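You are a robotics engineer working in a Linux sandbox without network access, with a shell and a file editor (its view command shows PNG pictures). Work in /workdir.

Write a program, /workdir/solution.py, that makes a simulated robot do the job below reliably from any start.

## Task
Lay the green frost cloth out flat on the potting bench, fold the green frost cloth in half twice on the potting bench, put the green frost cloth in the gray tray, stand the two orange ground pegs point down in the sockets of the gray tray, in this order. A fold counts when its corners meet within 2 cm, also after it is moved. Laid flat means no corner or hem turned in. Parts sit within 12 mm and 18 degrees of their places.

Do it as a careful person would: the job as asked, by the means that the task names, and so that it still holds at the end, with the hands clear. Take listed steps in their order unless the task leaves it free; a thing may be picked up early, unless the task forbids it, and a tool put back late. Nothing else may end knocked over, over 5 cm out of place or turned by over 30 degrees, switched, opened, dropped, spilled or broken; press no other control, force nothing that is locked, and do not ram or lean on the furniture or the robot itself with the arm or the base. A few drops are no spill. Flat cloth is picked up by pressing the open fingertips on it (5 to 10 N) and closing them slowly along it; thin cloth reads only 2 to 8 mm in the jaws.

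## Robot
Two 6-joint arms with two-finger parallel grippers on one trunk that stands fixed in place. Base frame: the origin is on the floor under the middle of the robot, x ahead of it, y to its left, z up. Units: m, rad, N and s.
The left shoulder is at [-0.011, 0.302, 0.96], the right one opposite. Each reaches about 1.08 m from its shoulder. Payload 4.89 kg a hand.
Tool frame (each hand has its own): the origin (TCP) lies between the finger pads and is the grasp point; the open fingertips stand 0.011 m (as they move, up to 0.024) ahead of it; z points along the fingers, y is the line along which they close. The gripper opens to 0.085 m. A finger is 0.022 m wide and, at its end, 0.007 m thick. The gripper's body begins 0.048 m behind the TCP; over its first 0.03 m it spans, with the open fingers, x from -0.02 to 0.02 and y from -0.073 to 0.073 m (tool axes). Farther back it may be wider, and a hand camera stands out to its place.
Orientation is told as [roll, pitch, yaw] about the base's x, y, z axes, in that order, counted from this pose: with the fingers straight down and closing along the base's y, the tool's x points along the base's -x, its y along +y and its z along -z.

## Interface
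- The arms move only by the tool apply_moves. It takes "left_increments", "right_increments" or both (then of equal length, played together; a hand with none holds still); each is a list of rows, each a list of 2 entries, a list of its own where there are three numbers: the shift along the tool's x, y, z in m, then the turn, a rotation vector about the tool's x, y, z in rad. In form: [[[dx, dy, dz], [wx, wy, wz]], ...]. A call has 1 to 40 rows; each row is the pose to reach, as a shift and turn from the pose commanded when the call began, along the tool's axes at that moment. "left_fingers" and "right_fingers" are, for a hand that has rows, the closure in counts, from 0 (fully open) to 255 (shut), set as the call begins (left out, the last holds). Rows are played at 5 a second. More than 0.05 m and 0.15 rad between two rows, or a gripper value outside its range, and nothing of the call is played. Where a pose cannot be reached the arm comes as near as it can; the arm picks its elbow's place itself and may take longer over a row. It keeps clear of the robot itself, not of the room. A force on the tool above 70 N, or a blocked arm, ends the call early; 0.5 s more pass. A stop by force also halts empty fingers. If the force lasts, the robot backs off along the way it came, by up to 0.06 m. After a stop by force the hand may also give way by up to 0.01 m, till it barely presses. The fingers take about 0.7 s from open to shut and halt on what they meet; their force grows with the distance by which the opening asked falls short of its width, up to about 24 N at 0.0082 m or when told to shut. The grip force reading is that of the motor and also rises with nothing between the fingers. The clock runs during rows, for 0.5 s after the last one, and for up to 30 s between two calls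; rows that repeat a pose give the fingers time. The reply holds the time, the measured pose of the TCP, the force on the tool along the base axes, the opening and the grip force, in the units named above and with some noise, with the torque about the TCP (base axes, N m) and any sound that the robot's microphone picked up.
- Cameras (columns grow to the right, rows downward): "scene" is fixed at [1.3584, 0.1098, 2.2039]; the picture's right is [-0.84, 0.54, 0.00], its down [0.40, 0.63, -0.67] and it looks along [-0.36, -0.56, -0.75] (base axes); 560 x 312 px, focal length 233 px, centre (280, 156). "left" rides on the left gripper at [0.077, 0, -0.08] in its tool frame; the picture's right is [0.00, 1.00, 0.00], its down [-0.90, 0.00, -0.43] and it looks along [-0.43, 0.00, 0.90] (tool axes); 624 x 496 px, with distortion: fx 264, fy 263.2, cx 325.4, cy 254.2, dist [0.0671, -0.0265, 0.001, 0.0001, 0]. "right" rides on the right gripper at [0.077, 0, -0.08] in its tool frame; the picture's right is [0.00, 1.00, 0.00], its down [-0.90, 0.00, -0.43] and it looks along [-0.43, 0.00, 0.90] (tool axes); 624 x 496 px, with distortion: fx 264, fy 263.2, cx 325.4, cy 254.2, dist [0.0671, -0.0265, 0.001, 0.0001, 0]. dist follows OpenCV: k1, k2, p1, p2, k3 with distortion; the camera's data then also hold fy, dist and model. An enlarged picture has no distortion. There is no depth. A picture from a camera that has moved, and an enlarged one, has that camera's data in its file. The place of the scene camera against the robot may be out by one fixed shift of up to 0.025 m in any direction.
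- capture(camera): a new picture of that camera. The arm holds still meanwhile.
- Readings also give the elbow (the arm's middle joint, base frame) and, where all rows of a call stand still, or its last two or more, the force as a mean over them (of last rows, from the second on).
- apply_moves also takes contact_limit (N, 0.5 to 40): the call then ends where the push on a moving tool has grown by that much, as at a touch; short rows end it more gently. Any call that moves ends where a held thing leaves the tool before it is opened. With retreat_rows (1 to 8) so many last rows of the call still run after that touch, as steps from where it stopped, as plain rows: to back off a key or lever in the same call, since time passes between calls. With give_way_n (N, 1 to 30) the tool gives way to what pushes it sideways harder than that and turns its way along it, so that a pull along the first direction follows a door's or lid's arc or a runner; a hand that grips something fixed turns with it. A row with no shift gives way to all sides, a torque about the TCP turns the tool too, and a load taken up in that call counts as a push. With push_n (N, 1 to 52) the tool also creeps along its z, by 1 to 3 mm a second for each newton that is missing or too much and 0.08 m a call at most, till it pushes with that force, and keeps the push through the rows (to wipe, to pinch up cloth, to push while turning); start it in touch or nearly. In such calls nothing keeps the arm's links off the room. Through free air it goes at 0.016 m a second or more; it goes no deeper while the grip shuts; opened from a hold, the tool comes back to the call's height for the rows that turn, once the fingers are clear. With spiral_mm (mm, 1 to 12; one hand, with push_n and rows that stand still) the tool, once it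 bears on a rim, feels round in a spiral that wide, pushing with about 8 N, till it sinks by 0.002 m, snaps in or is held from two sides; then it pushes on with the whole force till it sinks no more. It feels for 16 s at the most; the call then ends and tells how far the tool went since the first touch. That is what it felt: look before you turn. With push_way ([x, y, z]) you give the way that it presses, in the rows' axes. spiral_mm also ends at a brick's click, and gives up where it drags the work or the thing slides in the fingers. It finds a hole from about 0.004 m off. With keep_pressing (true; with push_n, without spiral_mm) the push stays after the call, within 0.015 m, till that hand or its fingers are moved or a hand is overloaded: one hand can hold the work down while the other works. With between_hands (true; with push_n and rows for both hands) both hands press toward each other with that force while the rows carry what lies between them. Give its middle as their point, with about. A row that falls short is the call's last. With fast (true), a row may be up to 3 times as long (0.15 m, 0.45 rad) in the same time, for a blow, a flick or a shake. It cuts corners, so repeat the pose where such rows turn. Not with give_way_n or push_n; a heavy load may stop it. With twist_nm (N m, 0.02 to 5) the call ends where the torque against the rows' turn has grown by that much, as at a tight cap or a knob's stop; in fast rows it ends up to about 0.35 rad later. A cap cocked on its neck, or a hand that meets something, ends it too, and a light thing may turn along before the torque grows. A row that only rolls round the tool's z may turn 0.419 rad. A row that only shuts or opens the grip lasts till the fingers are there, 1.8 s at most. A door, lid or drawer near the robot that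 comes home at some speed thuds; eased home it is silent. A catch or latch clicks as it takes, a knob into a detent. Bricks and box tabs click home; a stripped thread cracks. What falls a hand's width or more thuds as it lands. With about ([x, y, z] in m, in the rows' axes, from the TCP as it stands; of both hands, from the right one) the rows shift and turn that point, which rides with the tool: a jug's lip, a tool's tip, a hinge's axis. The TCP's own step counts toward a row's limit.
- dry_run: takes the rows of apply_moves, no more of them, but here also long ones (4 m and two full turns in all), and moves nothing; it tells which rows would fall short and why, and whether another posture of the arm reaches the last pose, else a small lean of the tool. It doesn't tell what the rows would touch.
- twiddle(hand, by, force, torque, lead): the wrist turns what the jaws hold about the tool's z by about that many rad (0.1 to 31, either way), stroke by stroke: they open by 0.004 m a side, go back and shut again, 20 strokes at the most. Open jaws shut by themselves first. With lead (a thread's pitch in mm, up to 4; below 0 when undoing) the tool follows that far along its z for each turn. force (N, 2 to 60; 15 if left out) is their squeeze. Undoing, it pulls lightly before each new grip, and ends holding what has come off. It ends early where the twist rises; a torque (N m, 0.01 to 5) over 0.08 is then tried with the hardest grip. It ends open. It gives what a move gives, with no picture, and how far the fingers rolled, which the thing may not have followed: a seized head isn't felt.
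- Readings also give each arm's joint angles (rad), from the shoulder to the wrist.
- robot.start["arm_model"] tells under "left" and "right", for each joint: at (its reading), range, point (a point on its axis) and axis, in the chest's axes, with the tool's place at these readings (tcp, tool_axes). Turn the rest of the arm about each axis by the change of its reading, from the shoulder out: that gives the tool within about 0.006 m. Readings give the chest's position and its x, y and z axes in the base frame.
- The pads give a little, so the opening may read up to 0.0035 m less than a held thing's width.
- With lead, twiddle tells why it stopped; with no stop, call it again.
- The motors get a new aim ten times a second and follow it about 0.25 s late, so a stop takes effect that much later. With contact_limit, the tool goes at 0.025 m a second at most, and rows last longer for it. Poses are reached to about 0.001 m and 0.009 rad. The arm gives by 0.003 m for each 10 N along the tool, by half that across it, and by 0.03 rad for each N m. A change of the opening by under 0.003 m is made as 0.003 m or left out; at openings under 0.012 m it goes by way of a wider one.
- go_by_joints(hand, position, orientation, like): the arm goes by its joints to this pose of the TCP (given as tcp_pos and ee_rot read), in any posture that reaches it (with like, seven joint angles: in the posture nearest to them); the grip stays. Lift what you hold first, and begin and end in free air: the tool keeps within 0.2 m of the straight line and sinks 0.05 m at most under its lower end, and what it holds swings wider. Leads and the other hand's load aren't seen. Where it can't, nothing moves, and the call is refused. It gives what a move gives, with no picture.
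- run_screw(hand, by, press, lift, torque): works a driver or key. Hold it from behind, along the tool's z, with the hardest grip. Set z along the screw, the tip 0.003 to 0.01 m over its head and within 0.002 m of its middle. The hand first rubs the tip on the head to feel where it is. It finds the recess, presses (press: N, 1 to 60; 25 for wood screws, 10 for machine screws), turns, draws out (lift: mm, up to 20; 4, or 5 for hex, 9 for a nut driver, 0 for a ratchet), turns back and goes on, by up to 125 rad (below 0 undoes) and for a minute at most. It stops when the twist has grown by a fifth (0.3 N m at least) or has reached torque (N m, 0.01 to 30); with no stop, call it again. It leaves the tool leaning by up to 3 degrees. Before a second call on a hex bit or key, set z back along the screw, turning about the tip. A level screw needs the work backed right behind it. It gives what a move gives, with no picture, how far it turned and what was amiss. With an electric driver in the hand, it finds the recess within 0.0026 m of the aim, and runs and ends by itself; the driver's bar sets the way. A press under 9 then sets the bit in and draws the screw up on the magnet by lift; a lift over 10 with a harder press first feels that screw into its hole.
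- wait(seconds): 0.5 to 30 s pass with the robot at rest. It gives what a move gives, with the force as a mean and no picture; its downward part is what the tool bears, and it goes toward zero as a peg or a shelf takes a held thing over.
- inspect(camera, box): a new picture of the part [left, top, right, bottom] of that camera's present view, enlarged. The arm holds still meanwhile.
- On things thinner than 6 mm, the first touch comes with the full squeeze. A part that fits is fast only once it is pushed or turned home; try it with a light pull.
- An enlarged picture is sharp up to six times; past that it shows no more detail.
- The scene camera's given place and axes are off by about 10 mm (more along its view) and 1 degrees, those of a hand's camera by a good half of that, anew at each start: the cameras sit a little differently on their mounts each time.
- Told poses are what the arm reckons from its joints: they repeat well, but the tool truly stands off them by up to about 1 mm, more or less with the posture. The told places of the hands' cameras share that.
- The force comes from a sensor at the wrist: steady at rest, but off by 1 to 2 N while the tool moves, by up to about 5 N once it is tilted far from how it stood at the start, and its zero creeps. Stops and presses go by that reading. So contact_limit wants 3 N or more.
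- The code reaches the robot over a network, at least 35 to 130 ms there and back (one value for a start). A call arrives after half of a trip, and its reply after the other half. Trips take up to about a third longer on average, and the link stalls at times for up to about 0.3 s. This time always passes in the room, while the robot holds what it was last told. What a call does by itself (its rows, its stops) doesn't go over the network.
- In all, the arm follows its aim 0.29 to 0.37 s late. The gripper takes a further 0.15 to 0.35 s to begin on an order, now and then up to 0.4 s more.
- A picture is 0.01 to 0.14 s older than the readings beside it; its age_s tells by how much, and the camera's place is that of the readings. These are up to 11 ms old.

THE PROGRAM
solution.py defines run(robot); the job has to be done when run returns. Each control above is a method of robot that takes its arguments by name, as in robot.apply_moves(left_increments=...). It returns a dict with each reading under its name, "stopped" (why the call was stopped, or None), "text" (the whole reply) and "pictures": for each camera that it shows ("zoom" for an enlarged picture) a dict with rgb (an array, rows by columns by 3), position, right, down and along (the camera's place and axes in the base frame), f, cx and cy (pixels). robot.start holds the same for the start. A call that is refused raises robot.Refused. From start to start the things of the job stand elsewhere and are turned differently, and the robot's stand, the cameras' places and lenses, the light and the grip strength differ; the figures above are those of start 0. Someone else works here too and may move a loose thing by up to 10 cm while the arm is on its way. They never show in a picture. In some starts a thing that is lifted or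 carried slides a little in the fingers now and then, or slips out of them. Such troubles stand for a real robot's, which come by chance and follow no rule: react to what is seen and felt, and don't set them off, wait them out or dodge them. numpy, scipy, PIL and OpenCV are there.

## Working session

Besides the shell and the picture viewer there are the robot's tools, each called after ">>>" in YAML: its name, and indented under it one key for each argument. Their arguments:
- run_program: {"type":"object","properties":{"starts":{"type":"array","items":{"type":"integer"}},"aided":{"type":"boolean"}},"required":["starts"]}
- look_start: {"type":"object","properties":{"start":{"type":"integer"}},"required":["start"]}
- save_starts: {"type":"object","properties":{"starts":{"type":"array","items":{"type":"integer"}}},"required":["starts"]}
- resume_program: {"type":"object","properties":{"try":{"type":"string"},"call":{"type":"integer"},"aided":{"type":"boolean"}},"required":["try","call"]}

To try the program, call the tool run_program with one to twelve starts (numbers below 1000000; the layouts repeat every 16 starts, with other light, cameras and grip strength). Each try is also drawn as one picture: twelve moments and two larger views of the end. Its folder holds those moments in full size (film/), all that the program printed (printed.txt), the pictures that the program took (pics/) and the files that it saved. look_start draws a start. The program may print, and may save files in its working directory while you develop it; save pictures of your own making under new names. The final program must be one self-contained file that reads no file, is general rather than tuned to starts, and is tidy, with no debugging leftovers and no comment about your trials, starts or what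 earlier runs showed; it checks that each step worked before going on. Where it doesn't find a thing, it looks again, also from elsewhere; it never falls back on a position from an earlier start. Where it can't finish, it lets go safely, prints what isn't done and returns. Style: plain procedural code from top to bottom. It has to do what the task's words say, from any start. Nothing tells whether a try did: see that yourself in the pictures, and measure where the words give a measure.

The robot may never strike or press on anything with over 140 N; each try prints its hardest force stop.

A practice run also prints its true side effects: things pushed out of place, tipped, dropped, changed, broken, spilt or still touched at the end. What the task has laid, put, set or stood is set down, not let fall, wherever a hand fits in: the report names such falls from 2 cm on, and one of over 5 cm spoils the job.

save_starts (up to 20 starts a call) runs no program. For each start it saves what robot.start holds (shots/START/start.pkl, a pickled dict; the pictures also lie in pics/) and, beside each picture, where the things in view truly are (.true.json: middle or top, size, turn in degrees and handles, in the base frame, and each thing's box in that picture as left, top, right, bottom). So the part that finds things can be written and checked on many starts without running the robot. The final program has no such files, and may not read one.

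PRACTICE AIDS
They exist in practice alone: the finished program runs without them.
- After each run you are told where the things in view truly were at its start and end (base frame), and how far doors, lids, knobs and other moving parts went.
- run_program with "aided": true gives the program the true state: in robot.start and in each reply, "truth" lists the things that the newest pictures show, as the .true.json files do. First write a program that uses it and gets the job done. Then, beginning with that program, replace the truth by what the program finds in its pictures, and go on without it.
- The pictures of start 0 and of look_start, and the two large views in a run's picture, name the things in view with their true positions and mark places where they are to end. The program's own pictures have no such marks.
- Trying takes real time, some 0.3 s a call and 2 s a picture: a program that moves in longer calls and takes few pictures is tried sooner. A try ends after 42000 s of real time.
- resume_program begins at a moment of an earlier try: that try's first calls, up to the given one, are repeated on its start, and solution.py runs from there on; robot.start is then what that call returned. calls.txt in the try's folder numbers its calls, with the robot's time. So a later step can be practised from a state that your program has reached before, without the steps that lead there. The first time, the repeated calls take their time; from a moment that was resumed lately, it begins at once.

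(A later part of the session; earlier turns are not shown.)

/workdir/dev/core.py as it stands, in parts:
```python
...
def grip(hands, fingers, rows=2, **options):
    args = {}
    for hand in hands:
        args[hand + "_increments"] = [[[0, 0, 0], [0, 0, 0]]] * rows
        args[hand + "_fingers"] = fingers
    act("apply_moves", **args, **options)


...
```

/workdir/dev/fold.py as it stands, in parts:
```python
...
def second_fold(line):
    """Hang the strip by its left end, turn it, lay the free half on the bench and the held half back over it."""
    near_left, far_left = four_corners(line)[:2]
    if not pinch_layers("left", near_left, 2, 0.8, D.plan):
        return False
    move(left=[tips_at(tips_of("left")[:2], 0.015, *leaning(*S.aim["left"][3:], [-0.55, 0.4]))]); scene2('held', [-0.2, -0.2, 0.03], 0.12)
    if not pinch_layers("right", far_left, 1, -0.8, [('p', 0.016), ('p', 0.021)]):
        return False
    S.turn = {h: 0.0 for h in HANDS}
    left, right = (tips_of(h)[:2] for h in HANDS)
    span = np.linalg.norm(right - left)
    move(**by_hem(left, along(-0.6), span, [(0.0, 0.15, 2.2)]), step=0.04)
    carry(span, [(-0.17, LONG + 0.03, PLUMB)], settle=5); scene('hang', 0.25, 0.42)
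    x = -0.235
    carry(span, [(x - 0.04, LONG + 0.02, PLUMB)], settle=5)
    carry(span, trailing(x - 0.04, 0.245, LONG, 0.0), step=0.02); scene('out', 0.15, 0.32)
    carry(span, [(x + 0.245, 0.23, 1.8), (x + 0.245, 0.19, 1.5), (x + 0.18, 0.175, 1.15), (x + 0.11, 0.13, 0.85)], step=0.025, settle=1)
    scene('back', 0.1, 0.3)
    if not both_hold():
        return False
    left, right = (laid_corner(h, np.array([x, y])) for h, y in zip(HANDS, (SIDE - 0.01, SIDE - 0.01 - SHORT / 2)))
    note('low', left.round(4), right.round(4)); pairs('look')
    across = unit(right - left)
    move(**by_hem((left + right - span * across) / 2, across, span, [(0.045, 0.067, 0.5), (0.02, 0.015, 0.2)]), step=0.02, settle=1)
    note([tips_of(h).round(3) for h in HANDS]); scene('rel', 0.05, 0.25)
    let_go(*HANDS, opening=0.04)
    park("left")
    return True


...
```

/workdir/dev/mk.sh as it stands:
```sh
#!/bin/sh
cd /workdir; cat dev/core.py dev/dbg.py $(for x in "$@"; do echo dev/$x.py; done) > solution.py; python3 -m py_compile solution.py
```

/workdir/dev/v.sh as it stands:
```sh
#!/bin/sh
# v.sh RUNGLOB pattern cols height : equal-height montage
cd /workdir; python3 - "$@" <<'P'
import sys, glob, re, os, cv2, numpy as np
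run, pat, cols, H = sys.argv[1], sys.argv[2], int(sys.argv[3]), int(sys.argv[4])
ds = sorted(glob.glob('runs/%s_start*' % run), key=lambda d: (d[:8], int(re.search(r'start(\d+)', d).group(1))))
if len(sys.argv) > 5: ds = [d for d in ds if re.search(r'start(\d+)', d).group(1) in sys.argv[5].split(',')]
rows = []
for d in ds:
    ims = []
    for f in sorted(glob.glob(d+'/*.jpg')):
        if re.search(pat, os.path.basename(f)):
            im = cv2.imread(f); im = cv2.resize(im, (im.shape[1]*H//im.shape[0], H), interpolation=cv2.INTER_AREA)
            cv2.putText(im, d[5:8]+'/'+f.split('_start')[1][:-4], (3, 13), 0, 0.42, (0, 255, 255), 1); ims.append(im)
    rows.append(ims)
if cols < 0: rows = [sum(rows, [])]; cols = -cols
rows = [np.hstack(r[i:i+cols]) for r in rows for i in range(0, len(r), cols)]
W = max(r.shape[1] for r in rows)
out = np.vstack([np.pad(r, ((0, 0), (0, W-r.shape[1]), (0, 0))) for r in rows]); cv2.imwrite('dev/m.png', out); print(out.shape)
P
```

View /workdir/dev/m.png

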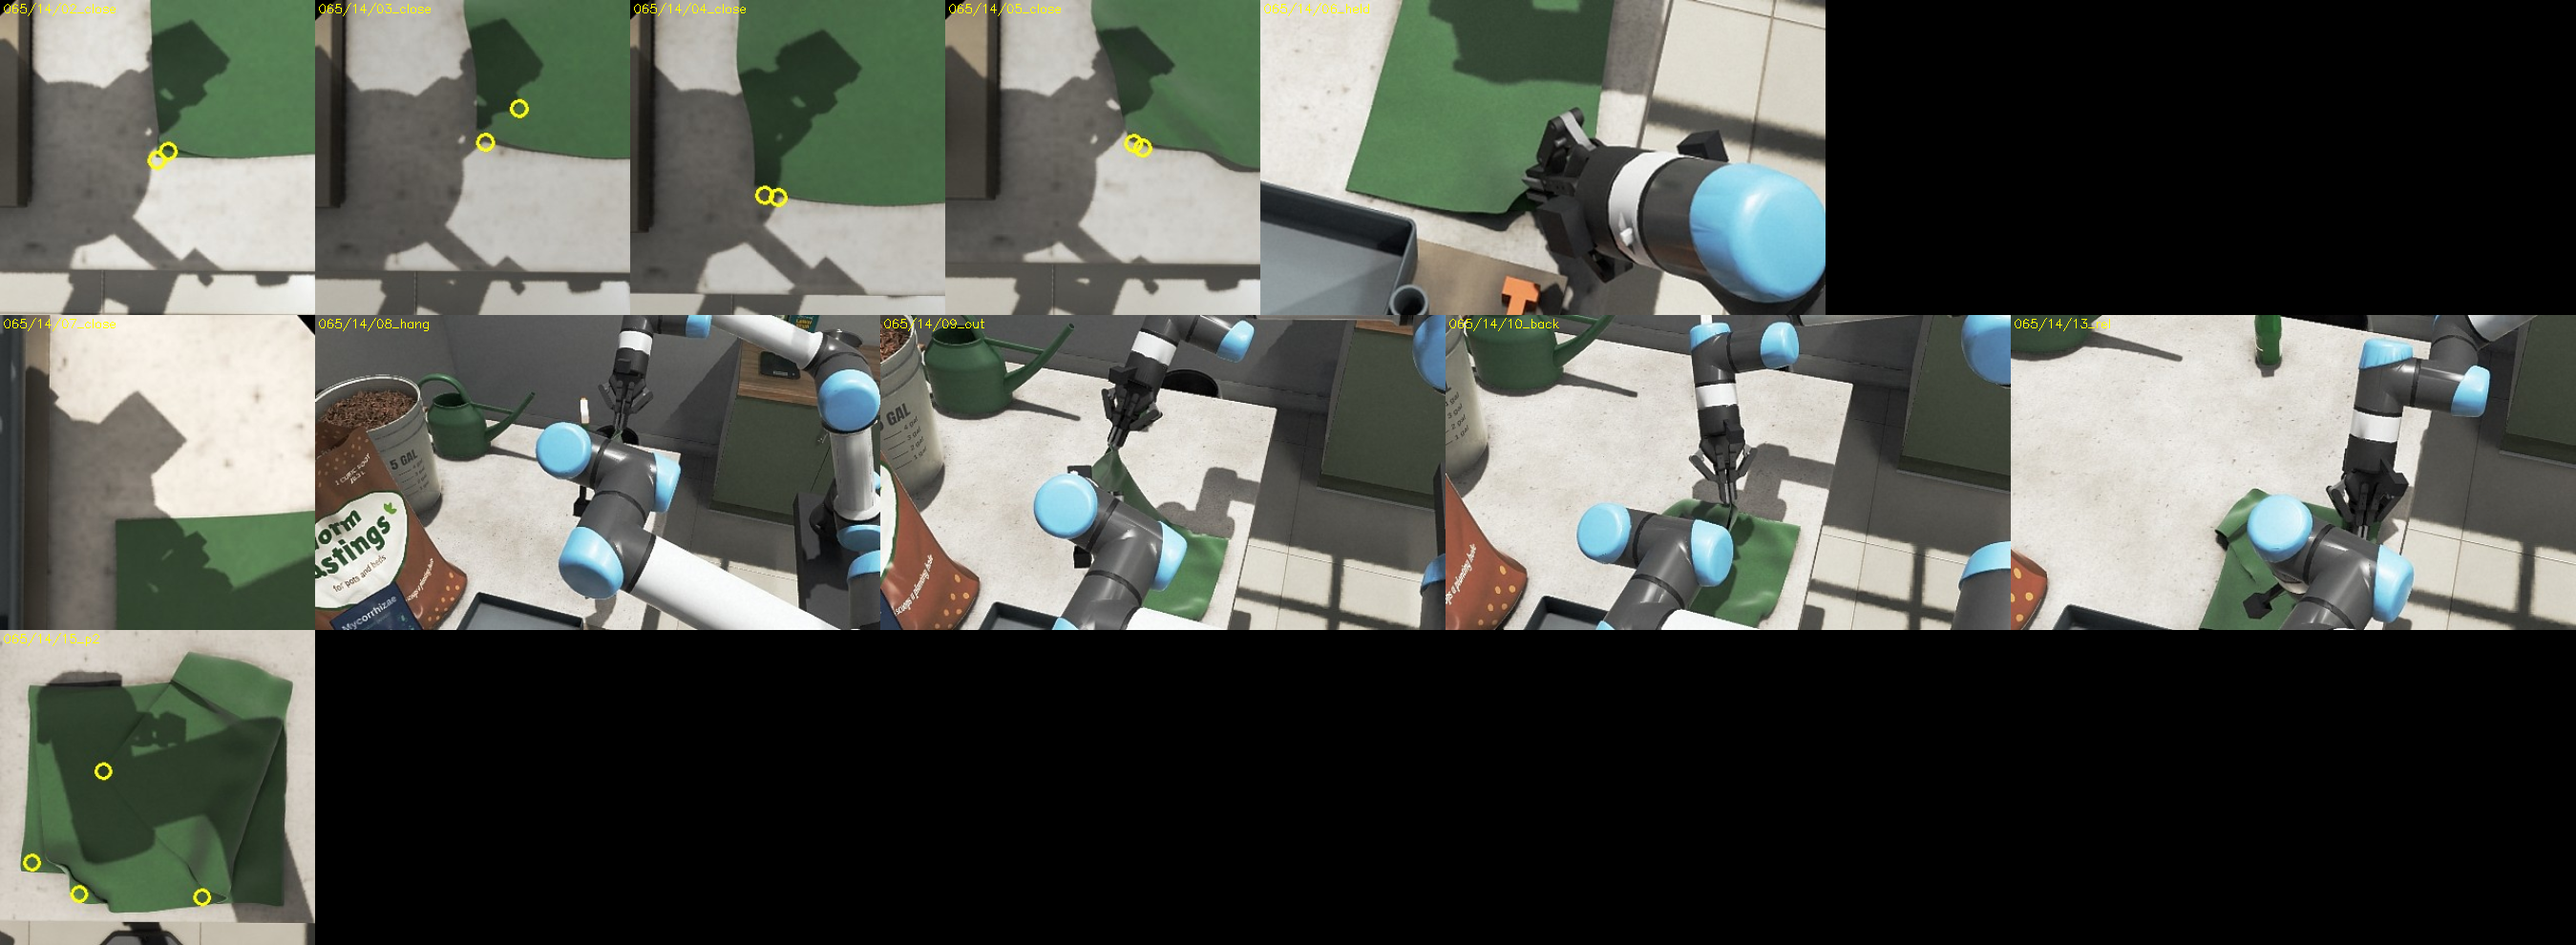

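```bash
cd /workdir
echo "[None, [('p', 0.016), ('p', 0.016), ('p', 0.02)]]" > dev/plan.txt; cat dev/exp.txt; sed -i "s/scene('hang', 0.25, 0.42)\$/scene('hang', 0.25, 0.42)/; s/scene('out', 0.15, 0.32)/pairs('out')/" dev/fold.py; sed -i "s/carry(span, trailing(x - 0.04, 0.245, LONG, 0.0), step=0.02); pairs('out')/carry(span, trailing(x - 0.04, 0.245, LONG, 0.0), step=0.02); scene('out', 0.15, 0.32)/" dev/fold.py; dev/mk.sh flat fold x22
```

```text
1
```

>>> resume_program:
  try: "059_start7"
  call: 211
  aided: true

```text
start 7: the program ran to its end; ended at 431 s after 27 calls; force stops 0; side effects: frost cloth is still touched; picture: runs/066_start7/film.png
truly, at the start (base frame, m): green frost cloth middle [0.577, -0.203, 0.823], its own corners [[0.554, -0.091, 0.801], [0.471, -0.19, 0.806], [0.66, -0.313, 0.801], [0.695, -0.164, 0.801]], 23% lying open; gray tray top [0.714, 0.2, 0.817], turned -90.0 degrees; orange ground peg middle [0.487, 0.268, 0.82], turned 180.0 degrees; orange ground peg middle [0.487, 0.132, 0.82], turned 0.0 degrees; frost kit board middle [0.662, 0.2, 0.806], turned -90.0 degrees; gray tray middle [0.701, 0.2, 0.838], turned -90.0 degrees; small spray bottle middle [0.77, -0.585, 0.912], turned 110.0 degrees
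truly, at the end (base frame, m): green frost cloth middle [0.561, -0.185, 0.802], its own corners [[0.463, 0.027, 0.831], [0.466, 0.021, 0.816], [0.498, -0.42, 0.801], [0.497, -0.407, 0.814]], 50% lying open; gray tray top [0.714, 0.2, 0.817], turned -90.0 degrees; orange ground peg middle [0.487, 0.268, 0.82], turned 180.0 degrees; orange ground peg middle [0.487, 0.132, 0.82], turned 0.0 degrees; frost kit board middle [0.662, 0.2, 0.806], turned -90.0 degrees; gray tray middle [0.701, 0.2, 0.838], turned -90.0 degrees
```

```bash
cd /workdir; cut -c1-130 runs/066_start7/log.txt; dev/v.sh 066 'held|hang|out|back|rel|p2' 3 400
```

```text
  395 over open 0.5 [[-231,-196,20],[-232,-187,15],[-219,-632,1],[-216,-624,13]]
  395 F1 K [[-231,-196,20],[-232,-187,15],[-219,-632,1],[-216,-624,13]] d [ 10. 445.  15. 428.]
  399 seen [-0.228 -0.183] K [[-231,-196,20],[-232,-187,15],[-219,-632,1],[-216,-624,13]] d [ 10. 445.  15. 428.]
  405    pinch left 0.016 0.0024 k0 8
  409 seen [-0.23 -0.18] K [[-235,-188,27],[-232,-188,21],[-216,-631,1],[-214,-623,13]] d [  7. 444.  15. 436.]
  415    pinch left 0.016 0.0024 k0 12
  419 seen [-0.242 -0.169] K [[-244,-174,21],[-241,-181,14],[-215,-624,1],[-214,-611,14]] d [ 10. 444.  18. 438.]
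  425    pinch left 0.02 0.0024 k0 4
  428 over open 0.5 [[-248,-174,31],[-245,-179,16],[-214,-620,1],[-215,-607,14]]
  428 F2 K [[-248,-174,31],[-245,-179,16],[-214,-620,1],[-215,-607,14]] max3 448 max2 447
(400, 400, 3)
```

View /workdir/dev/m.png

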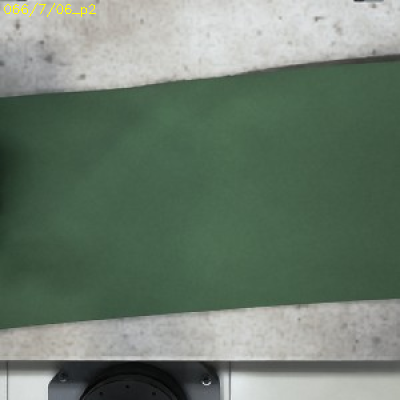

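```bash
cd /workdir; ls; ls dev; wc -l dev/*.py
```

```text
__pycache__
dev
old
pics
runs
shots
solution.py
start0
cal
cal.py
core.py
dbg.py
e1.py
e10.py
e2.py
e3.py
e4.py
e5.py
e6.py
e7.py
e8.py
e9.py
ed.py
exp.txt
flat.py
flat_old.py
fold.py
fold_1h.py
fold_old.py
geo.py
kin.py
l.sh
left.png
lib0.py
lib1.py
m.png
main.py
mk.sh
mock.py
mock2.py
montage.py
pegs.py
plan.txt
right.png
s.sh
scene.png
show.py
t1.py
t2.py
t3.py
t4.py
t5.py
t6.py
t7.py
t8.py
v.sh
x1.py
x10.py
x11.py
x12.py
x13.py
x14.py
x15.py
x16.py
x17.py
x18.py
x19.py
x2.py
x20.py
x21.py
x22.py
x3.py
x4.py
x5.py
x6.py
x7.py
x8.py
x9.py
    56 dev/cal.py
   623 dev/core.py
    77 dev/dbg.py
    23 dev/e1.py
    14 dev/e10.py
    14 dev/e2.py
    23 dev/e3.py
    32 dev/e4.py
    39 dev/e5.py
    24 dev/e6.py
    10 dev/e7.py
    33 dev/e8.py
    13 dev/e9.py
     4 dev/ed.py
   402 dev/flat.py
   229 dev/flat_old.py
   100 dev/fold.py
    75 dev/fold_1h.py
    68 dev/fold_old.py
    18 dev/geo.py
    30 dev/kin.py
    78 dev/lib0.py
   158 dev/lib1.py
    41 dev/main.py
    90 dev/mock.py
     6 dev/mock2.py
    17 dev/montage.py
   146 dev/pegs.py
     9 dev/show.py
    16 dev/t1.py
    32 dev/t2.py
    14 dev/t3.py
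    15 dev/t4.py
    12 dev/t5.py
    24 dev/t6.py
    16 dev/t7.py
    16 dev/t8.py
    24 dev/x1.py
     2 dev/x10.py
     2 dev/x11.py
    49 dev/x12.py
    17 dev/x13.py
    12 dev/x14.py
    21 dev/x15.py
    20 dev/x16.py
    26 dev/x17.py
    34 dev/x18.py
    17 dev/x19.py
    48 dev/x2.py
    27 dev/x20.py
    27 dev/x21.py
     9 dev/x22.py
    28 dev/x3.py
    38 dev/x4.py
    33 dev/x5.py
    18 dev/x6.py
    18 dev/x7.py
    25 dev/x8.py
    14 dev/x9.py
  3106 total
```

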